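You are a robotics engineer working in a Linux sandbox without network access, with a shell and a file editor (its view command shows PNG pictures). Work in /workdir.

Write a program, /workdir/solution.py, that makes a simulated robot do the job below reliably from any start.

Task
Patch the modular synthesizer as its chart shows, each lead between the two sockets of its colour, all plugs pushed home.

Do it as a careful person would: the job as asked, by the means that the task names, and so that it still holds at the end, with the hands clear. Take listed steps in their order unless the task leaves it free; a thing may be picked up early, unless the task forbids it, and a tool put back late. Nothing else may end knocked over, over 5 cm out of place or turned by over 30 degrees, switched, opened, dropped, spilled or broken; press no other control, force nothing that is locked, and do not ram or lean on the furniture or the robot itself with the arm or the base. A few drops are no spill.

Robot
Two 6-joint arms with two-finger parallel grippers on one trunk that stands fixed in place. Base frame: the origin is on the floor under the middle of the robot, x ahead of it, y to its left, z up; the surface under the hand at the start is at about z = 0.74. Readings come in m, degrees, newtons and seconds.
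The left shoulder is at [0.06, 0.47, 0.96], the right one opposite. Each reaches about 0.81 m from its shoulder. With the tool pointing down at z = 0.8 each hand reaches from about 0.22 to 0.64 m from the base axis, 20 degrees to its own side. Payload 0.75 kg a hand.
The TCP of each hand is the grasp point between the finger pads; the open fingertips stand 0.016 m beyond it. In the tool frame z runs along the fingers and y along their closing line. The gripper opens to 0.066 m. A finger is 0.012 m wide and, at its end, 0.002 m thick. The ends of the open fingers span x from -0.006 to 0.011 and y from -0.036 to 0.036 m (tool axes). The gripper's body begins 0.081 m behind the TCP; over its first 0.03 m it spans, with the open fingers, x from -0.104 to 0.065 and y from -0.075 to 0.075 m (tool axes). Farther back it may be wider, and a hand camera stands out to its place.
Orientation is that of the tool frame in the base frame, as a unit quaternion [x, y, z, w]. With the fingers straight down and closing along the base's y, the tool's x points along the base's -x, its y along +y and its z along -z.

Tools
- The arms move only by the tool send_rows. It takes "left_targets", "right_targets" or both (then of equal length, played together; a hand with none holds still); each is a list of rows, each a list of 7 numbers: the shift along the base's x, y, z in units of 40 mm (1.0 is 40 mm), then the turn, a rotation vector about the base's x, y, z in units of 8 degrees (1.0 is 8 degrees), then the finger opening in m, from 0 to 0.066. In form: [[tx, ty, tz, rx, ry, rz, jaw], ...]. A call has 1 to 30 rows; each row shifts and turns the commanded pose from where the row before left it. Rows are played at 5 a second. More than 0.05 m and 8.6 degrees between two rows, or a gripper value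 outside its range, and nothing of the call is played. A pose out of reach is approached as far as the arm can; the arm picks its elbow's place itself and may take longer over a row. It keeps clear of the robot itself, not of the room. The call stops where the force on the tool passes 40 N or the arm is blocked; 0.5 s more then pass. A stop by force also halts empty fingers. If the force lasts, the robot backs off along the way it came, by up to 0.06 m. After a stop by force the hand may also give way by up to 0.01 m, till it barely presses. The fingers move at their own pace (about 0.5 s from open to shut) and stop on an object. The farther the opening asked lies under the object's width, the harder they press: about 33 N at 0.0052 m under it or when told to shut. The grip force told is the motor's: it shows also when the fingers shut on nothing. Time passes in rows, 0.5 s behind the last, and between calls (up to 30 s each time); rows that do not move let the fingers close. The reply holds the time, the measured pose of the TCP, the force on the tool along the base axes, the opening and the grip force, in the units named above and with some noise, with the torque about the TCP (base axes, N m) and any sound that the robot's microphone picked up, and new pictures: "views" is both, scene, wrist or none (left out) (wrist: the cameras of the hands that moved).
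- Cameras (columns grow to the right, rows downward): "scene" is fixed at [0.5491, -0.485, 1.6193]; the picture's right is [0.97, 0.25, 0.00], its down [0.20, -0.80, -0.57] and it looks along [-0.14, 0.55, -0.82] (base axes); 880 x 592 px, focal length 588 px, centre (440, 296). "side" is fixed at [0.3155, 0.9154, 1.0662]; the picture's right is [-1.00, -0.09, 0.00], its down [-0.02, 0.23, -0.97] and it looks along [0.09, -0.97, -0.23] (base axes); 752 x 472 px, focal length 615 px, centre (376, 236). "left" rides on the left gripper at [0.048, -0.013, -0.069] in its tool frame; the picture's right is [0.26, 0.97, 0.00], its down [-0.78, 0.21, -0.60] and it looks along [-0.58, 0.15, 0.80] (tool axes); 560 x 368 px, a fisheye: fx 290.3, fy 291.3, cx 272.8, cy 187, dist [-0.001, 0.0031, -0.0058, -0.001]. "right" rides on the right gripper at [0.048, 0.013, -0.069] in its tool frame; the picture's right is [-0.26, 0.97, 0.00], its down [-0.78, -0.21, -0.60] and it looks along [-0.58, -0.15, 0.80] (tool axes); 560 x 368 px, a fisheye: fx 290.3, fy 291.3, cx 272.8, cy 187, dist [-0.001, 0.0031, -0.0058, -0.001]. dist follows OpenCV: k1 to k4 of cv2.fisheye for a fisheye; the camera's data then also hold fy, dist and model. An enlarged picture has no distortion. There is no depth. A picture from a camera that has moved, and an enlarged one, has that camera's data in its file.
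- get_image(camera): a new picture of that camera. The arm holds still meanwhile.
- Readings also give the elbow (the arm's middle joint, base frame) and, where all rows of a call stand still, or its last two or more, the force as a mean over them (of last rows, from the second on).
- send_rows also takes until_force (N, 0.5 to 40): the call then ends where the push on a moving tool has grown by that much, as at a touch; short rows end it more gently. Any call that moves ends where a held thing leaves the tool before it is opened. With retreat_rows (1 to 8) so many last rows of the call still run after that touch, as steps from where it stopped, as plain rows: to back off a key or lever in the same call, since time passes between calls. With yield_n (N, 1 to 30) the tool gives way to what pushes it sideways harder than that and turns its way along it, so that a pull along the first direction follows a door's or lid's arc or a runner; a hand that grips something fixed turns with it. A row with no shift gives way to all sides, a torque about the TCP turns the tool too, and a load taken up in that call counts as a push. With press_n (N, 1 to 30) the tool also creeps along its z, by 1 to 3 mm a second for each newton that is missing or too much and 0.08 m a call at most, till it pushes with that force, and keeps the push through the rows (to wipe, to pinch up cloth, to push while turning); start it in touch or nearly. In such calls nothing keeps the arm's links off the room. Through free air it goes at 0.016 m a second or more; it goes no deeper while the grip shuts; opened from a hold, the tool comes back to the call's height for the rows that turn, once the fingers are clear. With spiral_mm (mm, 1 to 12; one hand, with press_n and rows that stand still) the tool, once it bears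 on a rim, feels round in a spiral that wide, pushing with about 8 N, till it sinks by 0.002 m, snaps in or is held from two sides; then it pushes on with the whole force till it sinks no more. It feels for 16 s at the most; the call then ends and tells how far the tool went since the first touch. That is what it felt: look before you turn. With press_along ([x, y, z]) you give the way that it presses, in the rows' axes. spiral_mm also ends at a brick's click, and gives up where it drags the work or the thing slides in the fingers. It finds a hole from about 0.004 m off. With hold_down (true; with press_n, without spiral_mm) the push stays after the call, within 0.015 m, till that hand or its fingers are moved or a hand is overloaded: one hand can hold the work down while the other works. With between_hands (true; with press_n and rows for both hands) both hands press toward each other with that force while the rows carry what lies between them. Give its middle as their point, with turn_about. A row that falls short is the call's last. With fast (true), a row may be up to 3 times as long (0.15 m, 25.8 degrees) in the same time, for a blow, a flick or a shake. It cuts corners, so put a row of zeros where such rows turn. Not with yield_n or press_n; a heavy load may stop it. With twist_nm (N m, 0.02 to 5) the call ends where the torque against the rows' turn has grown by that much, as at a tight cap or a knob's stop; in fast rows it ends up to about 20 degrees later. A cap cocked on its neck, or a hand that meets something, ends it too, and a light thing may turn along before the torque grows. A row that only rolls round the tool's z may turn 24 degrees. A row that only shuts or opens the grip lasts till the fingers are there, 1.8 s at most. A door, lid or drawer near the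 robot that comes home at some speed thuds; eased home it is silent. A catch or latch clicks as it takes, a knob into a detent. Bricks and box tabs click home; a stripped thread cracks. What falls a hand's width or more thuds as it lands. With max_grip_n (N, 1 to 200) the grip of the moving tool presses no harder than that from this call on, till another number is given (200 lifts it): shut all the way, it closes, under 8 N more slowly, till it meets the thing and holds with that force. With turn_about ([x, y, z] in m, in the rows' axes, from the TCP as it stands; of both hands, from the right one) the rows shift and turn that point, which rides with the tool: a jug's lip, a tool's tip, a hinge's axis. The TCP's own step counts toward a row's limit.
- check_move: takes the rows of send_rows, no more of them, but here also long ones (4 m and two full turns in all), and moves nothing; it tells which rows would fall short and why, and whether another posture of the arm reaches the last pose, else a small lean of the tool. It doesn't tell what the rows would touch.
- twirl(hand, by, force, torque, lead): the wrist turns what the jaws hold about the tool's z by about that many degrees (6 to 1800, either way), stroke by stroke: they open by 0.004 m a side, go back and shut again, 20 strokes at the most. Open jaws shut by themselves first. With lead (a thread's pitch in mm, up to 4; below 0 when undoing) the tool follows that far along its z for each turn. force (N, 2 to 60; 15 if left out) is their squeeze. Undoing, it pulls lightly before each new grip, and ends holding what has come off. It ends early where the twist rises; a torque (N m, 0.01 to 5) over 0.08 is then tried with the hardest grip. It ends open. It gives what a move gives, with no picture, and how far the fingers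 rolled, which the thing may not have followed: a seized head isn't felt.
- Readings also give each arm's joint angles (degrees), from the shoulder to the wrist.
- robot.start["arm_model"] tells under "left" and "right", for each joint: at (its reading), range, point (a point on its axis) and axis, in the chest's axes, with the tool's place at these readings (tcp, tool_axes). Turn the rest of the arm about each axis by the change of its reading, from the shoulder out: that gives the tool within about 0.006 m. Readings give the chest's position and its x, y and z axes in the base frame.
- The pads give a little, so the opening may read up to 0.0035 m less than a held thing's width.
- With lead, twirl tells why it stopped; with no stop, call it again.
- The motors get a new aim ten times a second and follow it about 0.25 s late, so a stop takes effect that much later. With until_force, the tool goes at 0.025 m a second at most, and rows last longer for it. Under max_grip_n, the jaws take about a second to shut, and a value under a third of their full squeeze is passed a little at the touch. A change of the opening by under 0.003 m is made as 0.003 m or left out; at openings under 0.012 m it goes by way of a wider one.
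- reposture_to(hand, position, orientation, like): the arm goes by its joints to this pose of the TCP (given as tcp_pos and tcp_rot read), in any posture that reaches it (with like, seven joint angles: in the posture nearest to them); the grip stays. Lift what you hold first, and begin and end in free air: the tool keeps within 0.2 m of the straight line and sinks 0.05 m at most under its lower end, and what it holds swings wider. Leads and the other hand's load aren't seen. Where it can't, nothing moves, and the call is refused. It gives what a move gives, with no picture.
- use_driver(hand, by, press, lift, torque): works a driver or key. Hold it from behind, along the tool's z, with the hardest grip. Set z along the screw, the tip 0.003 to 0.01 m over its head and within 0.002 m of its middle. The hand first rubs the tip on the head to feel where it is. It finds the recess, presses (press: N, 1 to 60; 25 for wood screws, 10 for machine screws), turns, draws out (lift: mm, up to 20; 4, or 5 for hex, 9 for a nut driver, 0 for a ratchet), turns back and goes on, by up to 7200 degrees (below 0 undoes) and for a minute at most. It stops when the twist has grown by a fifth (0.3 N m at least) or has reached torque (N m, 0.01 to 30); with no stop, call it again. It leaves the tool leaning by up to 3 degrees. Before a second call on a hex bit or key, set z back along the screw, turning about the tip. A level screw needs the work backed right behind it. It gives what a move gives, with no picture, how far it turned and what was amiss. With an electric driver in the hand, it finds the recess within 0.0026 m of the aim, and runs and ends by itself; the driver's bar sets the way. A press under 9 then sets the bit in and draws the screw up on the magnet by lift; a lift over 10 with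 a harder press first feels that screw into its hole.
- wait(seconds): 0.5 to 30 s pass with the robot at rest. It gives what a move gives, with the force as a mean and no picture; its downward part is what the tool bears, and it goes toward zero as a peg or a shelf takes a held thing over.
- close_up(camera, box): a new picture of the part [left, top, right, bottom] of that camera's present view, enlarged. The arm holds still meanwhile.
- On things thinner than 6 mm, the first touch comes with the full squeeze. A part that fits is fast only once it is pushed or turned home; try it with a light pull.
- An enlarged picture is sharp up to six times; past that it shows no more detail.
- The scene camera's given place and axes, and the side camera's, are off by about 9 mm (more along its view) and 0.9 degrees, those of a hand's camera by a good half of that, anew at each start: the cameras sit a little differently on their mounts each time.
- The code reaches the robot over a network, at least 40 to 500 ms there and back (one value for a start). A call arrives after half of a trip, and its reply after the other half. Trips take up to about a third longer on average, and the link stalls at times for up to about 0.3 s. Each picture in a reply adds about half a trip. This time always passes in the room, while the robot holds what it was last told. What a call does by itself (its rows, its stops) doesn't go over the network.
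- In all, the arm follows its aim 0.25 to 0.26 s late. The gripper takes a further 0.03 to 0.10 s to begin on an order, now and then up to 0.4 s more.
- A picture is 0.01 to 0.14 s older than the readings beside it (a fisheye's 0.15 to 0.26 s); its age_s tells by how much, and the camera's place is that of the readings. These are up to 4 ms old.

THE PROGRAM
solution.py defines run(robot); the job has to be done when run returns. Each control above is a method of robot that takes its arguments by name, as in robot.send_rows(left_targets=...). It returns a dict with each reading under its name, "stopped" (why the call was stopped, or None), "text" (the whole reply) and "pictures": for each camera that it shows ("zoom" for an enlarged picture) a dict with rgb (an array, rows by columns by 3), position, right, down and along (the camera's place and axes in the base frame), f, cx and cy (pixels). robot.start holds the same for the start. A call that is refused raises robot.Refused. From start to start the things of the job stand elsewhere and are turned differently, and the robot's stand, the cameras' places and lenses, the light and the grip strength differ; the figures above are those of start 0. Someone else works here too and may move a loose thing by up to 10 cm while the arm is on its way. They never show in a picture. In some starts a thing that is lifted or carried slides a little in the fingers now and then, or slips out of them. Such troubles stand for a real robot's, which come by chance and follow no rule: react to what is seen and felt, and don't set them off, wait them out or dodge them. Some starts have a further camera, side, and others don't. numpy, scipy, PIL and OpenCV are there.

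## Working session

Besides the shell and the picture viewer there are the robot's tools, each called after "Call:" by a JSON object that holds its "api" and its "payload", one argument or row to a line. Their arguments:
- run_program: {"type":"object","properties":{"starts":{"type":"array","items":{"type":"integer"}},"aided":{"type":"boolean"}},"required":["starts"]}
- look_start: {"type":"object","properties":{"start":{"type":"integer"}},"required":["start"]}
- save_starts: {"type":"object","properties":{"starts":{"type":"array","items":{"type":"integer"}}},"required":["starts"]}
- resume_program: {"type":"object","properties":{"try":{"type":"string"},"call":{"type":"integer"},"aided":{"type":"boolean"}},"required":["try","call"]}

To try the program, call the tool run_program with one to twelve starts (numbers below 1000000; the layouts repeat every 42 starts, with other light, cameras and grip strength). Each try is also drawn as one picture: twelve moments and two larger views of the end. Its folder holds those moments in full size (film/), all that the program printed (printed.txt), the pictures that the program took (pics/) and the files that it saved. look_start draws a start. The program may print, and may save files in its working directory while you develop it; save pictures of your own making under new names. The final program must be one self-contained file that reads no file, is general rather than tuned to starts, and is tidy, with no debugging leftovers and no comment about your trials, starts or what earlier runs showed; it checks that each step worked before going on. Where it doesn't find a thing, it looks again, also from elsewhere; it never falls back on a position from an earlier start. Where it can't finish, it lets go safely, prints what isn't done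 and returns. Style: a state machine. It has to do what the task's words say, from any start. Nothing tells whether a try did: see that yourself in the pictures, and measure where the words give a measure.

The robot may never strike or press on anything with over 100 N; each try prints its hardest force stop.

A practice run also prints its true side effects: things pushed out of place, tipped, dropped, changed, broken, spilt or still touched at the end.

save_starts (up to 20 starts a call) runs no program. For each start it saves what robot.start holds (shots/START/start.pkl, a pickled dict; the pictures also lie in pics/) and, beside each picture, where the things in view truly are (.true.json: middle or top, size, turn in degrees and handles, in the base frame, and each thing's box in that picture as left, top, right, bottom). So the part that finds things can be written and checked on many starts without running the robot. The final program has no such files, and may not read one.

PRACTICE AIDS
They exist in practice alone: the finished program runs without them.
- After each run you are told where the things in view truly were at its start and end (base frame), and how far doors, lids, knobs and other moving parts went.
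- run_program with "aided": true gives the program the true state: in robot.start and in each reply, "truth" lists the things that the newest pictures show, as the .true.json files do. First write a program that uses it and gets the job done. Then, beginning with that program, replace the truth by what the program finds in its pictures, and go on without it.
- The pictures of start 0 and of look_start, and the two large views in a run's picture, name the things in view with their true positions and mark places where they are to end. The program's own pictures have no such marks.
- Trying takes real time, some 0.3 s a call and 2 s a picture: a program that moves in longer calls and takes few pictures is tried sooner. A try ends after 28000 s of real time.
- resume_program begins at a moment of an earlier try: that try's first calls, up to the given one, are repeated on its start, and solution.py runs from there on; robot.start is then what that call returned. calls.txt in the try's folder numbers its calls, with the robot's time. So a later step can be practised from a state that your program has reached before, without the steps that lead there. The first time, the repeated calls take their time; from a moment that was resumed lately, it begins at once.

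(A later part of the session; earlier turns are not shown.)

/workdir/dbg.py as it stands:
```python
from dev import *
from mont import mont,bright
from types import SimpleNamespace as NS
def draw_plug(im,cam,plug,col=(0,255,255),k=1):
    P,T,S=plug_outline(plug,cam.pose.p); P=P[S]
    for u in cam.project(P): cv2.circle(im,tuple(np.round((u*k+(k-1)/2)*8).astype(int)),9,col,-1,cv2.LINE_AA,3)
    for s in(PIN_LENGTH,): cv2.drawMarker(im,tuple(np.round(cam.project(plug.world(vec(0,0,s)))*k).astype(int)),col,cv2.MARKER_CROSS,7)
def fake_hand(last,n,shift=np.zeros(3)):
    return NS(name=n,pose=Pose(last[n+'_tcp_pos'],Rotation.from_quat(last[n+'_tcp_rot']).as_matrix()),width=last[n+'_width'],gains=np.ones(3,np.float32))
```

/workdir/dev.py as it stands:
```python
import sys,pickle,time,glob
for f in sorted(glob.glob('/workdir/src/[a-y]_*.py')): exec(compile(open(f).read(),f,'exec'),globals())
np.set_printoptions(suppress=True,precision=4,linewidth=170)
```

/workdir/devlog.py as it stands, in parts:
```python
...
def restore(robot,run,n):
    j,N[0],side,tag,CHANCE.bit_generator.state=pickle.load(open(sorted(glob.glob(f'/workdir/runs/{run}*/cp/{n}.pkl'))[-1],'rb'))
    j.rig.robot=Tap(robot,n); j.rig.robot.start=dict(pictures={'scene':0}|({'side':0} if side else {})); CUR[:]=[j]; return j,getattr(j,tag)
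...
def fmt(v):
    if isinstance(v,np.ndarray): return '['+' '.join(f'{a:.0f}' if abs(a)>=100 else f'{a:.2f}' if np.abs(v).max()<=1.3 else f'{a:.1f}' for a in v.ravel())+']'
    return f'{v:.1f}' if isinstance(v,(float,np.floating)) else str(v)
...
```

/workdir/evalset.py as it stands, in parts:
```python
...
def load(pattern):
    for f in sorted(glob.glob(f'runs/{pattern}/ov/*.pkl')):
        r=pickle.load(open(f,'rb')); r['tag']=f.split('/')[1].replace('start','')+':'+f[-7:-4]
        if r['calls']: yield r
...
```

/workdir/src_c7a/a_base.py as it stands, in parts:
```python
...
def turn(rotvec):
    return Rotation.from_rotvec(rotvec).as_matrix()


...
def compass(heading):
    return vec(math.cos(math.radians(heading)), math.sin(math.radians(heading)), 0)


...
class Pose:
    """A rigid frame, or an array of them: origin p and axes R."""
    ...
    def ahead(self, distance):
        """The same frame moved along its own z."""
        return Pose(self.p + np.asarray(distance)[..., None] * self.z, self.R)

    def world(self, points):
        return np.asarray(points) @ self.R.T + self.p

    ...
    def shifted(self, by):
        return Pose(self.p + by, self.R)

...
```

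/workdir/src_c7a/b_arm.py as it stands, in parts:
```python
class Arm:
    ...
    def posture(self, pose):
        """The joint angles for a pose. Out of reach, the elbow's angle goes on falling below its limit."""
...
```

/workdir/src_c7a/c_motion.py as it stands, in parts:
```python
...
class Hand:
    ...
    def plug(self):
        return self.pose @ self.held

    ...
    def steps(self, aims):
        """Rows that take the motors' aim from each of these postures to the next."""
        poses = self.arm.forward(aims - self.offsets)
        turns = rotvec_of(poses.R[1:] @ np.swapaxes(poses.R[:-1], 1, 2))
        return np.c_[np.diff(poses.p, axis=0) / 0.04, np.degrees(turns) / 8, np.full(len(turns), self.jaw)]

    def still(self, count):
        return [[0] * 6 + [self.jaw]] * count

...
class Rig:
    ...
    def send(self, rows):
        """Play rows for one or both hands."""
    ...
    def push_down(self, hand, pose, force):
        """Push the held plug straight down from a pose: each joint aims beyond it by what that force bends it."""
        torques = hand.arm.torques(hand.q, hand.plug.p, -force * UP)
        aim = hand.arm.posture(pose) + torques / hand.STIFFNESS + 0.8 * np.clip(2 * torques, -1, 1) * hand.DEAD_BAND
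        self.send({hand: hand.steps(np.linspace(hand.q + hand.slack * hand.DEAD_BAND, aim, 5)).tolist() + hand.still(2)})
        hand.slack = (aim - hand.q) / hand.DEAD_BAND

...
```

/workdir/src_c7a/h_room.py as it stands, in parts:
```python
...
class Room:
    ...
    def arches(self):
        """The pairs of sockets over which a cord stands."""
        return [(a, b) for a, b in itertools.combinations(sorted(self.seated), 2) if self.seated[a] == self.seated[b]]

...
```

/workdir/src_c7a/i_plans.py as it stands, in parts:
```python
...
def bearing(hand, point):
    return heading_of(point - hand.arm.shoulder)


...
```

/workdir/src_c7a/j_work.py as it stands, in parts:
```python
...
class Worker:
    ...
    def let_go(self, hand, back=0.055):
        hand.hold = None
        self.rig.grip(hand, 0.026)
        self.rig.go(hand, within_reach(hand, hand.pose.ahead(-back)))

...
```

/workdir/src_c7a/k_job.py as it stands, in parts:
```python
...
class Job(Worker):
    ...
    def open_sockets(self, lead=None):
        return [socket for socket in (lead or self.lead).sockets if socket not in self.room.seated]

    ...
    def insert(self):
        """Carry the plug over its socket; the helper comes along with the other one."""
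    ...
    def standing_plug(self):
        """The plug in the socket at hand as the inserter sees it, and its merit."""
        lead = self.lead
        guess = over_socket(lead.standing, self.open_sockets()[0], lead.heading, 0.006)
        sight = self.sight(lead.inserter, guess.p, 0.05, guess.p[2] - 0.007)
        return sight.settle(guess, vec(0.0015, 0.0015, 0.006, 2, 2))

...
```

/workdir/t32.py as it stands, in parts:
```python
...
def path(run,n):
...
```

```bash
cd /workdir && python3 - <<'EOF'
from dev import *
import collections
for d in sorted(glob.glob('runs/02[5-8]*')):
    try: L=pickle.load(open(d+'/log.pkl','rb'))
    except Exception as e: continue
    H=[(n,r['heard']) for n,name,k,r in L if r.get('heard')]
    print(d[5:],collections.Counter(str(h) for n,h in H),[n for n,h in H] if d.endswith('028_start8') else '',[(n,h) for n,h in H if h!='snap'])
L=pickle.load(open(f'runs/028_start4/log.pkl','rb'))
print([r['text'][600:] for n,name,k,r in L if n==293])
for d in sorted(glob.glob('runs/02[5-8]*')):
    try: L=pickle.load(open(d+'/log.pkl','rb'))
    except Exception as e: continue
    for n,name,k,r in L:
        if 'out of reach' in r.get('text',''): print(d[5:],n,[x[:220] for x in r['text'].split('\n') if 'out of reach' in x])
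EOF
```

```text
025_start0 Counter({'snap': 14})  []
025_start1 Counter()  []
025_start2 Counter({'snap': 3})  []
025_start3 Counter()  []
026_start1 Counter({'snap': 14})  []
026_start2 Counter({'snap': 5, 'thud': 1})  [(173, 'thud')]
026_start3 Counter({'snap': 12, 'thud, thud': 1})  [(334, 'thud, thud')]
026_start4 Counter({'snap': 6})  []
026_start5 Counter()  []
026_start6 Counter({'snap': 10})  []
027_start2 Counter({'snap': 2})  []
027_start5 Counter({'snap': 4})  []
028_start16 Counter({'snap': 13})  []
028_start2 Counter({'snap': 14})  []
028_start4 Counter({'snap': 14})  []
028_start6 Counter({'snap': 14})  []
028_start7 Counter({'snap': 10})  []
028_start8 Counter({'snap': 12}) [152, 197, 249, 308, 362, 407, 475, 609, 647, 716, 770, 844] []
["3442, 1.223]\nright hand out of reach, approached as far as the arm can: row 11 (row 11: the arm would meet the other arm; short by 0.006 m and 1.0 degrees)\nleft joints allow a turn about the tool's z of: [160.0, -180.0]\nright joints allow a turn about the tool's z of: [90.0, -170.0]\nchest position: [0.0, -0.0001, 0.96]\nchest axes: [[1.0, 0.0, 0.0], [0.0, 1.0, 0.0], [0.0, 0.0, 1.0]]"]
026_start1 493 ["left hand out of reach, approached as far as the arm can: row 1 (row 1: the arm would meet the robot's body; short by 0.003 m and 0.0 degrees)"]
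026_start6 78 ["right hand out of reach, approached as far as the arm can: row 5 (row 5: the arm would meet the robot's body; short by 0.006 m and 2.0 degrees)"]
026_start6 82 ["right hand out of reach, approached as far as the arm can: row 1 (row 1: the arm would meet the robot's body; short by 0.033 m and 7.0 degrees)"]
026_start6 83 ["right hand out of reach, approached as far as the arm can: row 4 (row 4: the arm would meet the robot's body; short by 0.004 m and 1.0 degrees)"]
026_start6 87 ["right hand out of reach, approached as far as the arm can: row 1 (row 1: the arm would meet the robot's body; short by 0.04 m and 8.0 degrees)"]
028_start4 293 ['right hand out of reach, approached as far as the arm can: row 11 (row 11: the arm would meet the other arm; short by 0.006 m and 1.0 degrees)']
```

```bash
cd /workdir
cat > solution.py <<'EOF'
import sys; sys.path.insert(0,'/workdir')
from devlog import *
def rocked(hand,pose,pivot,tilt,force):
    p=Pose(pivot+turn(tilt)@(pose.p-pivot),turn(tilt)@pose.R)
    return p
def run(robot):
    j,state=restore(robot,'028_start7',552)
    lead=j.lead; hand=lead.inserter; socket=j.open_sockets()[0]; spot=lead.standing.world(SOCKETS[socket])
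    up=hand.pose.shifted((spot-hand.plug.ahead(-0.02).p)*(1,1,0))
    def show(tag): print(tag,fmt((hand.plug.p-spot)*1e3),fmt(hand.force),'tilt',fmt(np.degrees(hand.plug.z[:2])),j.rig.snaps-s0)
    s0=j.rig.snaps; show('start'); print('heading',lead.heading,'bearing',bearing(hand,spot))
    for k in range(2):
        j.rig.push_down(hand,up.shifted((hand.pose.p-up.p)*UP),20); show('plain')
    for a in range(0,720,45):
        pose=up.shifted((hand.pose.p-up.p)*UP)
        d=compass(lead.heading+a)
        j.rig.push_down(hand,rocked(hand,pose,spot,np.radians(3)*np.cross(UP,d),20),20); show(f'top toward {a}')
        if j.rig.snaps>s0: break
EOF
```

```text
(no output)
```

Call:
{"api": "resume_program", "payload": {
  "try": "028_start7",
  "call": 552
}}

```text
start 7: the program ran to its end; ended at 935 s after 18 calls; force stops 0; side effects: sy red a is still touched; sy red b is still touched; picture: runs/029_start7/film.png
truly, at the start (base frame, m): red synthesizer lead middle [0.257, 0.303, 0.743]; red synthesizer plug middle [0.298, 0.21, 0.747], turned -146.0 degrees; red synthesizer plug middle [0.33, 0.233, 0.747], turned -146.0 degrees; yellow synthesizer lead middle [0.287, -0.292, 0.743]; yellow synthesizer plug middle [0.284, -0.19, 0.747], turned 117.0 degrees; yellow synthesizer plug middle [0.324, -0.197, 0.747], turned 46.0 degrees; blue synthesizer lead middle [0.411, 0.344, 0.743]; blue synthesizer plug middle [0.391, 0.244, 0.747], turned 35.0 degrees; blue synthesizer plug middle [0.431, 0.244, 0.747], turned 152.0 degrees; white synthesizer lead middle [0.461, -0.301, 0.743]; white synthesizer plug middle [0.427, -0.205, 0.747], turned 134.0 degrees; white synthesizer plug middle [0.467, -0.199, 0.747], turned 64.0 degrees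; purple synthesizer lead middle [0.498, 0.37, 0.743]; purple synthesizer plug middle [0.478, 0.27, 0.747], turned 36.0 degrees; purple synthesizer plug middle [0.518, 0.27, 0.747], turned 153.0 degrees; orange synthesizer lead middle [0.529, -0.32, 0.743]
truly, at the end (base frame, m): red synthesizer lead middle [0.572, 0.058, 0.934]; red synthesizer plug middle [0.555, 0.128, 0.833], turned 161.0 degrees; red synthesizer plug middle [0.595, -0.076, 0.92], turned -11.0 degrees; yellow synthesizer lead middle [0.287, -0.292, 0.743]; yellow synthesizer plug middle [0.284, -0.19, 0.747], turned 117.0 degrees; yellow synthesizer plug middle [0.324, -0.197, 0.747], turned 46.0 degrees; blue synthesizer lead middle [0.411, 0.344, 0.743]; blue synthesizer plug middle [0.391, 0.244, 0.747], turned 35.0 degrees; blue synthesizer plug middle [0.431, 0.244, 0.747], turned 152.0 degrees; white synthesizer lead middle [0.479, 0.043, 0.868]; white synthesizer plug middle [0.549, 0.073, 0.821], turned -98.0 degrees; white synthesizer plug middle [0.483, -0.027, 0.821], turned 127.0 degrees; purple synthesizer lead middle [0.488, 0.008, 0.915]; purple synthesizer plug middle [0.541, 0.02, 0.821], turned 116.0 degrees; purple synthesizer plug middle [0.431, -0.02, 0.821], turned -27.0 degrees; orange synthesizer lead middle [0.443, -0.012, 0.914]
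start [1.2 0.8 18.9] [1.1 -2.1 6.4] tilt [-0.6 -2.1] 0
heading -26.385633438235573 bearing -34.53712915258764
plain [0.9 1.7 16.5] [13.7 -8.8 20.6] tilt [-0.5 -2.2] 0
plain [0.9 1.7 16.4] [4.8 -2.6 22.5] tilt [-0.5 -2.3] 0
top toward 0 [0.5 1.5 14.1] [-0.5 0.9 18.5] tilt [-3.2 -0.6] 0
top toward 45 [0.6 0.2 12.0] [13.5 -8.6 21.1] tilt [-3.4 -2.8] 0
top toward 90 [1.2 -1.0 10.9] [13.3 -9.4 20.9] tilt [-1.7 -4.8] 0
top toward 135 [2.0 -0.9 10.9] [15.3 -10.3 20.9] tilt [0.8 -5.1] 0
top toward 180 [2.5 -0.2 10.5] [16.9 -11.4 20.0] tilt [2.7 -3.2] 0
top toward 225 [2.2 0.3 10.2] [3.3 0.5 15.3] tilt [2.9 -1.4] 0
top toward 270 [1.4 0.8 9.9] [-0.7 2.3 17.1] tilt [1.10 0.47] 0
top toward 315 [1.1 0.6 8.7] [-3.4 3.8 17.8] tilt [-1.18 0.62] 0
top toward 360 [0.9 0.3 8.6] [-3.7 3.3 17.9] tilt [-2.6 -0.6] 0
top toward 405 [1.2 -0.7 8.2] [12.6 -8.4 23.6] tilt [-3.0 -2.8] 0
top toward 450 [1.9 -1.6 7.8] [14.4 -10.6 21.5] tilt [-1.2 -4.9] 0
top toward 495 [2.2 -1.6 7.4] [18.7 -12.7 19.1] tilt [1.1 -5.2] 0
top toward 540 [3.1 -0.8 7.4] [18.2 -12.9 18.9] tilt [2.9 -3.6] 0
top toward 585 [2.5 -0.1 7.2] [4.5 -2.3 14.2] tilt [3.0 -1.7] 0
top toward 630 [2.1 0.3 6.8] [0.5 1.8 18.1] tilt [1.4 0.3] 0
top toward 675 [1.4 0.4 6.5] [-1.6 2.0 17.5] tilt [-0.84 0.46] 0
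```

```bash
cd /workdir; cat > exp.py <<'EOF'
from devlog import *
def push(rig,hand,pose,pivot,force,across,along,radial,heading):
    torques=hand.arm.torques(hand.q,hand.plug.p,-force*UP)
    load=torques/hand.STIFFNESS+0.8*np.clip(2*torques,-1,1)*hand.DEAD_BAND
    aims=list(np.linspace(hand.q+hand.slack*hand.DEAD_BAND,hand.arm.posture(pose)+load,4))
    f=compass(heading); l=compass(heading+90); r=compass(bearing(hand,pivot))
    n=12
    for k in range(1,n+1):
        a=math.sin(math.tau*k/6); b=math.sin(math.tau*k/12)
        T=turn(np.radians(across*a*f+along*b*l))
        aims.append(hand.arm.posture(Pose(pivot+T@(pose.p-pivot)+radial*b*r,T@pose.R))+load)
    rig.send({hand:hand.steps(np.array(aims)).tolist()+hand.still(2)})
    hand.slack=(aims[-1]-hand.q)/hand.DEAD_BAND
def trial(robot,run,n,across,along,radial,forces=(18,22,25,28,28,30)):
    j,state=restore(robot,run,n)
    lead=j.lead; hand=lead.inserter; socket=j.open_sockets()[0]; spot=lead.standing.world(SOCKETS[socket])
    up=hand.pose.shifted((spot-hand.plug.ahead(-0.02).p)*(1,1,0))
    def show(tag): print(tag,fmt((hand.plug.p-spot)*1e3),fmt(hand.force),'tilt',fmt(np.degrees(hand.plug.z[:2])),j.rig.snaps-s0)
    s0=j.rig.snaps; show('start')
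    for force in forces:
        push(j.rig,hand,up.shifted((hand.pose.p-up.p)*UP),spot,force,across,along,radial,lead.heading); show(force)
        if j.rig.snaps>s0: break
    j.rig.go(hand,hand.pose); j.let_go(hand,0.03); plug,merit=j.standing_plug(); print('after',fmt((plug.p-spot)*1e3),merit)
EOF
cat > solution.py <<'EOF'
import sys; sys.path.insert(0,'/workdir')
from exp import *
def run(robot): trial(robot,'028_start7',552,2.5,0,0)
EOF
```

```text
(no output)
```

Call:
{"api": "resume_program", "payload": {
  "try": "028_start7",
  "call": 552
}}

```text
start 7: the program ran to its end; ended at 930 s after 10 calls; force stops 0; side effects: sy red b is still touched; picture: runs/030_start7/film.png
truly, at the start (base frame, m): red synthesizer lead middle [0.257, 0.303, 0.743]; red synthesizer plug middle [0.298, 0.21, 0.747], turned -146.0 degrees; red synthesizer plug middle [0.33, 0.233, 0.747], turned -146.0 degrees; yellow synthesizer lead middle [0.287, -0.292, 0.743]; yellow synthesizer plug middle [0.284, -0.19, 0.747], turned 117.0 degrees; yellow synthesizer plug middle [0.324, -0.197, 0.747], turned 46.0 degrees; blue synthesizer lead middle [0.411, 0.344, 0.743]; blue synthesizer plug middle [0.391, 0.244, 0.747], turned 35.0 degrees; blue synthesizer plug middle [0.431, 0.244, 0.747], turned 152.0 degrees; white synthesizer lead middle [0.461, -0.301, 0.743]; white synthesizer plug middle [0.427, -0.205, 0.747], turned 134.0 degrees; white synthesizer plug middle [0.467, -0.199, 0.747], turned 64.0 degrees; purple synthesizer lead middle [0.498, 0.37, 0.743]; purple synthesizer plug middle [0.478, 0.27, 0.747], turned 36.0 degrees; purple synthesizer plug middle [0.518, 0.27, 0.747], turned 153.0 degrees; orange synthesizer lead middle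 [0.529, -0.32, 0.743]
truly, at the end (base frame, m): red synthesizer lead middle [0.573, 0.056, 0.939]; red synthesizer plug middle [0.556, 0.126, 0.842], turned 174.0 degrees; red synthesizer plug middle [0.595, -0.075, 0.92], turned -11.0 degrees; yellow synthesizer lead middle [0.287, -0.292, 0.743]; yellow synthesizer plug middle [0.284, -0.19, 0.747], turned 117.0 degrees; yellow synthesizer plug middle [0.324, -0.197, 0.747], turned 46.0 degrees; blue synthesizer lead middle [0.411, 0.344, 0.743]; blue synthesizer plug middle [0.391, 0.244, 0.747], turned 35.0 degrees; blue synthesizer plug middle [0.431, 0.244, 0.747], turned 152.0 degrees; white synthesizer lead middle [0.479, 0.043, 0.868]; white synthesizer plug middle [0.549, 0.073, 0.821], turned -98.0 degrees; white synthesizer plug middle [0.483, -0.027, 0.821], turned 127.0 degrees; purple synthesizer lead middle [0.488, 0.008, 0.915]; purple synthesizer plug middle [0.541, 0.02, 0.821], turned 116.0 degrees; purple synthesizer plug middle [0.431, -0.02, 0.821], turned -27.0 degrees; orange synthesizer lead middle [0.443, -0.012, 0.914]
start [1.2 0.8 18.9] [1.1 -2.1 6.4] tilt [-0.6 -2.1] 0
18 [0.6 1.3 15.6] [4.9 -2.0 15.9] tilt [-0.6 -2.2] 0
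22 [1.0 0.8 12.8] [7.8 -4.7 20.1] tilt [-0.5 -2.4] 0
25 [1.0 0.6 8.9] [14.9 -10.6 22.2] tilt [-0.3 -2.3] 0
28 [0.9 0.2 5.7] [8.2 -5.5 22.4] tilt [-0.4 -2.6] 0
28 [0.9 0.3 2.3] [12.8 -8.8 23.7] tilt [-0.4 -2.5] 0
30 [1.3 0.1 -0.9] [7.1 -3.8 23.0] tilt [-0.3 -2.6] 0
after [1.5 -0.9 19.6] 0.7557262536808285
```

```bash
cd /workdir; sed -i 's/552,2.5,0,0/552,0,0,0.005/' solution.py
```

```text
(no output)
```

Call:
{"api": "resume_program", "payload": {
  "try": "028_start7",
  "call": 552
}}

```text
start 7: the program ran to its end; ended at 922 s after 8 calls; force stops 0; side effects: sy red b is still touched; picture: runs/031_start7/film.png
truly, at the start (base frame, m): red synthesizer lead middle [0.257, 0.303, 0.743]; red synthesizer plug middle [0.298, 0.21, 0.747], turned -146.0 degrees; red synthesizer plug middle [0.33, 0.233, 0.747], turned -146.0 degrees; yellow synthesizer lead middle [0.287, -0.292, 0.743]; yellow synthesizer plug middle [0.284, -0.19, 0.747], turned 117.0 degrees; yellow synthesizer plug middle [0.324, -0.197, 0.747], turned 46.0 degrees; blue synthesizer lead middle [0.411, 0.344, 0.743]; blue synthesizer plug middle [0.391, 0.244, 0.747], turned 35.0 degrees; blue synthesizer plug middle [0.431, 0.244, 0.747], turned 152.0 degrees; white synthesizer lead middle [0.461, -0.301, 0.743]; white synthesizer plug middle [0.427, -0.205, 0.747], turned 134.0 degrees; white synthesizer plug middle [0.467, -0.199, 0.747], turned 64.0 degrees; purple synthesizer lead middle [0.498, 0.37, 0.743]; purple synthesizer plug middle [0.478, 0.27, 0.747], turned 36.0 degrees; purple synthesizer plug middle [0.518, 0.27, 0.747], turned 153.0 degrees; orange synthesizer lead middle [0.529, -0.32, 0.743]
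truly, at the end (base frame, m): red synthesizer lead middle [0.573, 0.06, 0.928]; red synthesizer plug middle [0.556, 0.127, 0.821], turned 163.0 degrees; red synthesizer plug middle [0.595, -0.075, 0.921], turned -11.0 degrees; yellow synthesizer lead middle [0.287, -0.292, 0.743]; yellow synthesizer plug middle [0.284, -0.19, 0.747], turned 117.0 degrees; yellow synthesizer plug middle [0.324, -0.197, 0.747], turned 46.0 degrees; blue synthesizer lead middle [0.411, 0.344, 0.743]; blue synthesizer plug middle [0.391, 0.244, 0.747], turned 35.0 degrees; blue synthesizer plug middle [0.431, 0.244, 0.747], turned 152.0 degrees; white synthesizer lead middle [0.479, 0.043, 0.868]; white synthesizer plug middle [0.549, 0.073, 0.821], turned -98.0 degrees; white synthesizer plug middle [0.483, -0.027, 0.821], turned 127.0 degrees; purple synthesizer lead middle [0.488, 0.008, 0.915]; purple synthesizer plug middle [0.541, 0.02, 0.821], turned 116.0 degrees; purple synthesizer plug middle [0.431, -0.02, 0.821], turned -27.0 degrees; orange synthesizer lead middle [0.443, -0.012, 0.914]
start [1.2 0.8 18.9] [1.1 -2.1 6.4] tilt [-0.6 -2.1] 0
18 [0.7 0.5 11.5] [4.9 -2.1 9.8] tilt [-0.2 -1.6] 0
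22 [1.3 0.0 8.0] [5.0 -2.4 14.7] tilt [0.4 -2.3] 0
25 [1.5 -0.4 2.7] [6.1 -4.4 15.5] tilt [0.1 -2.1] 0
28 [1.0 -0.3 -3.1] [5.8 -4.2 16.8] tilt [-0.0 -2.4] 1
after [0.60 0.20 -0.83] 0.8397534788003569
```

```bash
cd /workdir && wc -l src/*.py && cat src/a_base.py src/b_arm.py src/c_motion.py
```

```text
   178 src/a_base.py
    48 src/b_arm.py
   189 src/c_motion.py
   101 src/e_sight.py
   212 src/f_plug.py
   129 src/g_panel.py
    46 src/g_sheet.py
   209 src/h_room.py
   274 src/i_plans.py
   180 src/j_work.py
   379 src/k_job.py
  1945 total
import contextlib
import functools
import itertools
import math

import cv2
import numpy as np
from scipy import ndimage
from scipy.optimize import least_squares
from scipy.spatial.transform import Rotation

HANDS = ("left", "right")
SIDE = {"left": 1, "right": -1}
OTHER = {"left": "right", "right": "left"}
UP = np.array([0.0, 0.0, 1.0])
CHANCE = np.random.default_rng(1)


def vec(*values):
    return np.array(values, float)


def norm(v):
    return float(np.linalg.norm(v))


def length(v):
    return np.linalg.norm(v, axis=-1)


def over(x):
    return np.maximum(x, 0)


def ramp(x, low, high):
    return np.clip((x - low) / (high - low), 0, 1)


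def unit(v):
    return v / np.maximum(np.linalg.norm(v, axis=-1, keepdims=True), 1e-12)


def turn(rotvec):
    return Rotation.from_rotvec(rotvec).as_matrix()


def rotvec_of(matrix):
    return Rotation.from_matrix(matrix).as_rotvec()


def rot_about(axis, angle):
    """Rotation matrices about one coordinate axis, for an angle or an array of angles."""
    i, j = (axis + 1) % 3, (axis + 2) % 3
    matrix = np.zeros(np.shape(angle) + (3, 3))
    matrix[..., axis, axis] = 1
    matrix[..., i, i] = matrix[..., j, j] = np.cos(angle)
    matrix[..., j, i] = np.sin(angle)
    matrix[..., i, j] = -matrix[..., j, i]
    return matrix


rot_x, rot_y, rot_z = (functools.partial(rot_about, axis) for axis in range(3))


def turn_onto(a, b):
    """The smallest rotation that takes direction a to direction b."""
    axis = np.cross(a, b)
    return turn(unit(axis) * math.atan2(norm(axis), a @ b))


def degrees_between(a, b):
    return math.degrees(math.atan2(norm(np.cross(a, b)), a @ b))


def compass(heading):
    return vec(math.cos(math.radians(heading)), math.sin(math.radians(heading)), 0)


def heading_of(v):
    return math.degrees(math.atan2(v[1], v[0]))


def tool(heading, tilt=0.0):
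    """Tool axes with the fingers tilted from straight down toward the heading, the camera behind."""
    return rot_z(np.radians(heading)) @ rot_y(math.pi - np.radians(tilt))


class Pose:
    """A rigid frame, or an array of them: origin p and axes R."""

    def __init__(self, p, R):
        self.p, self.R = np.array(p, float), np.array(R, float)

    def __matmul__(self, other):
        return Pose(self.p + (self.R @ other.p[..., None])[..., 0], self.R @ other.R)

    def __getitem__(self, index):
        return Pose(self.p[index], self.R[index])

    @property
    def z(self):
        return self.R[..., 2]

    def inverse(self):
        back = np.swapaxes(self.R, -1, -2)
        return Pose(-(back @ self.p[..., None])[..., 0], back)

    def ahead(self, distance):
        """The same frame moved along its own z."""
        return Pose(self.p + np.asarray(distance)[..., None] * self.z, self.R)

    def world(self, points):
        return np.asarray(points) @ self.R.T + self.p

    def spread(self, points):
        """A list of points placed in each of an array of frames."""
        return points @ np.swapaxes(self.R, -1, -2) + self.p[..., None, :]

    def local(self, points):
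        return (np.asarray(points) - self.p) @ self.R

    def shifted(self, by):
        return Pose(self.p + by, self.R)

    def toward(self, other, part):
        return Pose(self.p + part * (other.p - self.p), turn(part * rotvec_of(other.R @ self.R.T)) @ self.R)

    def gap(self, other):
        """Distance in m and angle in degrees to another pose."""
        return norm(other.p - self.p), math.degrees(norm(rotvec_of(other.R @ self.R.T)))


class Camera:
    """One picture with the geometry of the camera that took it."""

    def __init__(self, picture):
        u, _, vt = np.linalg.svd(np.array([picture["right"], picture["down"], picture["along"]], float).T)
        self.pose = Pose(picture["position"], u @ vt)
        self.focal = vec(picture["f"], picture.get("fy", picture["f"]))
        self.centre = vec(picture["cx"], picture["cy"])
        self.dist = picture["dist"] if picture.get("model") == "fisheye" else None
        self.rgb = np.ascontiguousarray(picture["rgb"])

    def project(self, points):
        c = self.pose.local(points)
        if self.dist is None:
            scale = 1 / np.maximum(c[..., 2], 1e-4)
        else:
            radius = np.hypot(c[..., 0], c[..., 1]) + 1e-12
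            angle = np.arctan2(radius, c[..., 2])
            scale = angle * np.polyval([*self.dist[::-1], 1], angle ** 2) / radius
        return c[..., :2] * scale[..., None] * self.focal + self.centre

    def rays(self, pixels):
        """View directions of the pixels of an undistorted picture."""
        xy = (np.asarray(pixels, float) - self.centre) / self.focal
        return unit(np.concatenate([xy, np.ones_like(xy[..., :1])], -1)) @ self.pose.R.T

    def sees(self, points, margin=2):
        uv = self.project(points)
        return np.all((uv > margin) & (uv < vec(*self.rgb.shape[1::-1]) - 1 - margin), -1)

    def sample(self, image, points):
        return pixels_at(image, self.project(points))


def pixels_at(image, uv):
    """Interpolated values of an image at any array of pixel positions, zero outside it."""
    flat = np.clip(uv.reshape(-1, 2), -9, 9999).astype(np.float32)
    padded = np.pad(flat, ((0, -len(flat) % 1024), (0, 0))).reshape(-1, 1024, 2)
    values = cv2.remap(image, padded, None, cv2.INTER_LINEAR).reshape(-1, *image.shape[2:])
    return values[:len(flat)].reshape(*uv.shape[:-1], *image.shape[2:])


def plane_points(pose, half_x, half_y, step):
    xs = np.arange(-round(half_x / step), round(half_x / step) + 1) * step
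    ys = np.arange(-round(half_y / step), round(half_y / step) + 1) * step
    return pose.p + xs[:, None, None] * pose.R[:, 0] + ys[None, :, None] * pose.R[:, 1]
class Arm:
    """Closed-form kinematics of one arm, for single postures or arrays of them."""

    UPPER, OFFSET, FORE, HAND = 0.3, 0.0595, 0.3, 0.2
    REAL_JOINTS = [0, 1, 3, 4, 5, 6]

    def __init__(self, start, name):
        model = start["arm_model"][name]
        self.shoulder = np.array(model["point"][1]) + start["chest position"]
        self.low, self.high = np.radians(model["range"])[self.REAL_JOINTS].T
        self.low[2], self.low[4] = math.radians(25), math.radians(8)  # elbow and wrist stay bent to one side
        self.sign = -SIDE[name]

    def links(self, q):
        """The elbow, the wrist and the tool's pose at these joint angles."""
        q = np.moveaxis(q, -1, 0)
        upper = rot_z(self.sign * q[0]) @ rot_y(q[1])
        fore = upper @ rot_y(q[2])
        axes = fore @ rot_z(self.sign * q[3]) @ rot_y(q[4]) @ rot_z(self.sign * q[5])
        elbow = self.shoulder + upper @ vec(self.OFFSET, 0, self.UPPER)
        wrist = elbow + self.FORE * fore[..., 2]
        return elbow, wrist, Pose(wrist, axes).ahead(self.HAND)

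    def forward(self, q):
        return self.links(q)[2]

    def posture(self, pose):
        """The joint angles for a pose. Out of reach, the elbow's angle goes on falling below its limit."""
        reach = pose.ahead(-self.HAND).p - self.shoulder
        upper, distance = math.hypot(self.UPPER, self.OFFSET), length(reach)
        swing = np.arctan2(reach[..., 1], reach[..., 0])
        crank = math.atan2(self.OFFSET, self.UPPER)
        bend = np.arccos(np.clip((distance ** 2 - upper ** 2 - self.FORE ** 2) / (2 * upper * self.FORE), -1, 1))
        lift = (np.arctan2(length(reach[..., :2]), reach[..., 2]) - crank
                - np.arctan2(self.FORE * np.sin(bend), upper + self.FORE * np.cos(bend)))
        W = np.swapaxes(rot_z(swing) @ rot_y(lift + bend + crank), -1, -2) @ pose.R
        return np.stack([self.sign * swing, lift, bend + crank - 10 * over(distance - upper - self.FORE),
                         self.sign * np.arctan2(W[..., 1, 2], W[..., 0, 2]), np.arccos(np.clip(W[..., 2, 2], -1, 1)),
                         self.sign * np.arctan2(W[..., 2, 1], -W[..., 2, 0])], -1)

    def torques(self, q, point, force):
        """The joints' torques that put a force on a point that rides with the tool."""
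        moved = self.forward(q + 1e-6 * np.eye(6)).spread(self.forward(q).local(point)[None])[:, 0]
        return (moved - point) @ force / 1e-6

    def strain(self, q, margin=14):
        """By how many degrees the joints come nearer to their limits than the margin."""
        return over(margin - np.degrees(np.minimum(q - self.low, self.high - q))).sum(-1)
OPEN = 0.066


class Setback(Exception):
    """A step did not work; the state machine looks again and recovers."""


class Hand:
    """One arm with its readings, the slack in its joints and the plug that it holds."""

    DEAD_BAND = np.radians([0.17, 0.76, 0.42, 0.18, 0.2, 0.2])
    BREAKAWAY = np.radians([0.09, 0.13, 0.14, 0.22, 0.25, 0.25])
    STIFFNESS = vec(65, 255, 385, 80, 130, 35)

    def __init__(self, start, name):
        self.name, self.arm = name, Arm(start, name)
        self.offsets, self.slack, self.lens_shift = np.zeros(6), np.zeros(6), np.zeros(3)
        self.gains = np.ones(3, np.float32)
        self.jaw = OPEN
        self.hold, self.held = None, None
        self.read(start)
        self.fisheye = Camera(start["pictures"][name])
        self.mount = self.pose.inverse() @ self.fisheye.pose

    def read(self, reply):
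        self.width = reply[self.name + "_width"]
        self.force = np.array(reply[self.name + "_contact_force"])
        self.locate(Pose(reply[self.name + "_tcp_pos"], Rotation.from_quat(reply[self.name + "_tcp_rot"]).as_matrix()))

    def locate(self, told):
        """Take the tool's pose as the motors tell it, and correct it by the joints' offsets."""
        self.q = self.arm.posture(told) + self.offsets
        self.pose = self.arm.forward(self.q)

    @property
    def eye(self):
        return self.pose @ self.mount.shifted(self.lens_shift)

    @property
    def plug(self):
        return self.pose @ self.held

    def rows(self, path):
        """Rows that lead along the joint path; they cross each joint's dead band where it reverses."""
        slacks, slack = [self.slack], np.zeros(6)
        for change in np.diff([self.q, *path], axis=0):
            slack = np.clip(slack + change / self.BREAKAWAY, -1, 1)
            slacks.append(slack)
        return self.steps(np.array([self.q, *path]) + np.array(slacks) * self.DEAD_BAND), slack

    def steps(self, aims):
        """Rows that take the motors' aim from each of these postures to the next."""
        poses = self.arm.forward(aims - self.offsets)
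        turns = rotvec_of(poses.R[1:] @ np.swapaxes(poses.R[:-1], 1, 2))
        return np.c_[np.diff(poses.p, axis=0) / 0.04, np.degrees(turns) / 8, np.full(len(turns), self.jaw)]

    def still(self, count):
        return [[0] * 6 + [self.jaw]] * count

    def note_slack(self, before, goal, slack):
        """Work out where in its dead band each joint has come to rest."""
        moved = self.q - before
        left_over = slack + (goal - self.q) / self.DEAD_BAND
        if np.abs(moved).max() > math.radians(8):
            self.slack = slack
        else:
            trust = np.where(np.abs(moved) > self.BREAKAWAY, 0.55, 0.2)
            self.slack = left_over + trust * (np.clip(moved / self.BREAKAWAY, -1, 1) - left_over)


def eased(count):
    """Parts of a way for so many rows, with a gentle start and end."""
    t = np.arange(1, count + 1) / count
    return t if count < 4 else t - 0.8 * np.sin(math.tau * t) / math.tau


def straight(hand, goals):
    """The joint route on which the tool goes straight to each of the goals in turn."""
    poses = [hand.pose]
    for goal in goals:
        distance, angle = poses[-1].gap(goal)
        poses += [poses[-1].toward(goal, part) for part in np.linspace(0, 1, 2 + int(max(distance / 0.015, angle / 4)))[1:]]
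    route = np.array([hand.arm.posture(pose) for pose in poses])
    strain = hand.arm.strain(route, margin=3)
    if strain.max() > strain[0] + 0.5 or np.abs(np.diff(route, axis=0)).max() > 0.8:
        raise Setback(f"the {hand.name} hand cannot reach its aim")
    return route


class Rig:
    """Both arms and their cameras."""

    def __init__(self, robot):
        self.robot = robot
        self.hands = [Hand(robot.start, name) for name in HANDS]
        self.scene = Camera(robot.start["pictures"]["scene"])
        self.snaps = 0

    def take(self, reply):
        """Take in the readings of a reply."""
        self.snaps += "snap" in str(reply.get("heard"))
        for hand in self.hands:
            hand.read(reply)
        for hand in self.hands:
            if hand.hold and hand.width < 0.0025:
                hand.hold = None
                raise Setback(f"the plug slipped out of the {hand.name} hand")

    def send(self, rows):
        """Play rows for one or both hands."""
        reply = self.robot.send_rows(**{hand.name + "_targets": targets for hand, targets in rows.items()})
        if reply["stopped"]:
            for hand in rows:
                hand.slack = np.zeros(6)
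        self.take(reply)
        if reply["stopped"]:
            raise Setback(reply["stopped"])

    def wait(self, seconds):
        self.take(self.robot.wait(seconds=seconds))

    def play(self, paths):
        """Go along joint paths of equal length, and let the arms come to rest."""
        plans = {hand: (hand.q, *hand.rows(path)) for hand, path in paths.items()}
        longest = np.max([np.maximum(length(rows[:, :3]) / 1.24, length(rows[:, 3:6]) / 1.07)
                          for _, rows, _ in plans.values()], axis=0)
        pieces = np.ceil(longest + 1e-9).astype(int)
        targets = {}
        for hand, (_, rows, _) in plans.items():
            rows[:, :6] /= pieces[:, None]
            targets[hand] = np.repeat(rows, pieces, axis=0).tolist() + hand.still(2)
        for first in range(0, pieces.sum() + 2, 30):
            self.send({hand: rows[first:first + 30] for hand, rows in targets.items()})
        for hand, (before, _, slack) in plans.items():
            hand.note_slack(before, paths[hand][-1], slack)

    def follow(self, routes, speed=1.0):
        """Go along joint routes together, at an eased pace."""
        marks = {}
        for hand, route in routes.items():
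            poses = hand.arm.forward(route)
            gaps = np.array([poses[i].gap(poses[i + 1]) for i in range(len(route) - 1)]) / (0.024, 4.4)
            swings = np.degrees(np.abs(np.diff(route, axis=0)).max(1)) / 7
            marks[hand] = np.r_[0, np.cumsum(np.maximum(gaps.max(1), swings) + 1e-6)] / speed
        total = math.ceil(max(mark[-1] for mark in marks.values()))
        legs = math.ceil(total / 26)
        for leg in range(legs):
            parts = (leg + eased(math.ceil(total / legs))) / legs
            self.play({hand: np.array([np.interp(parts * marks[hand][-1], marks[hand], joint) for joint in route.T]).T
                       for hand, route in routes.items()})

    def go(self, hand, *goals, speed=1.0):
        """Move one tool straight to each pose in turn."""
        self.follow({hand: straight(hand, goals)}, speed)

    def grip(self, hand, opening, rows=1):
        hand.jaw = opening
        self.send({hand: hand.still(rows)})

    def push_down(self, hand, pose, force):
        """Push the held plug straight down from a pose: each joint aims beyond it by what that force bends it."""
        torques = hand.arm.torques(hand.q, hand.plug.p, -force * UP)
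        aim = hand.arm.posture(pose) + torques / hand.STIFFNESS + 0.8 * np.clip(2 * torques, -1, 1) * hand.DEAD_BAND
        self.send({hand: hand.steps(np.linspace(hand.q + hand.slack * hand.DEAD_BAND, aim, 5)).tolist() + hand.still(2)})
        hand.slack = (aim - hand.q) / hand.DEAD_BAND

    def overview(self, point, radius):
        """An enlarged picture from the scene camera of what lies within a radius of a point."""
        size = vec(*self.scene.rgb.shape[1::-1])
        middle, half = np.clip(self.scene.project(point), 0, size), self.scene.focal[0] * radius / norm(point - self.scene.pose.p)
        return self.close_up("scene", [*np.maximum(middle - half, 0), *np.minimum(middle + half, size)])

    def close_up(self, camera, box):
        return Camera(self.robot.close_up(camera=camera, box=[int(edge) for edge in box])["pictures"]["zoom"])

    def picture(self, hand, box):
        """An enlarged picture of a part of the hand's view, with the camera at its corrected place."""
        camera = self.close_up(hand.name, box)
        hand.locate(camera.pose @ hand.mount.inverse())
        camera.pose = hand.eye
        return camera

    def look(self, hand, point, radius):
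        """An enlarged picture of what lies within a radius of a point."""
        hand.fisheye.pose = hand.eye
        height, width = hand.fisheye.rgb.shape[:2]
        half = np.clip(hand.fisheye.focal[0] * math.atan2(radius, norm(point - hand.eye.p)), 45, 200)
        u, v = np.clip(hand.fisheye.project(point), 10, (width - 10, height - 10))
        return self.picture(hand, [max(u - half, 0), max(v - half, 0), min(u + half, width), min(v + half, height)])
```

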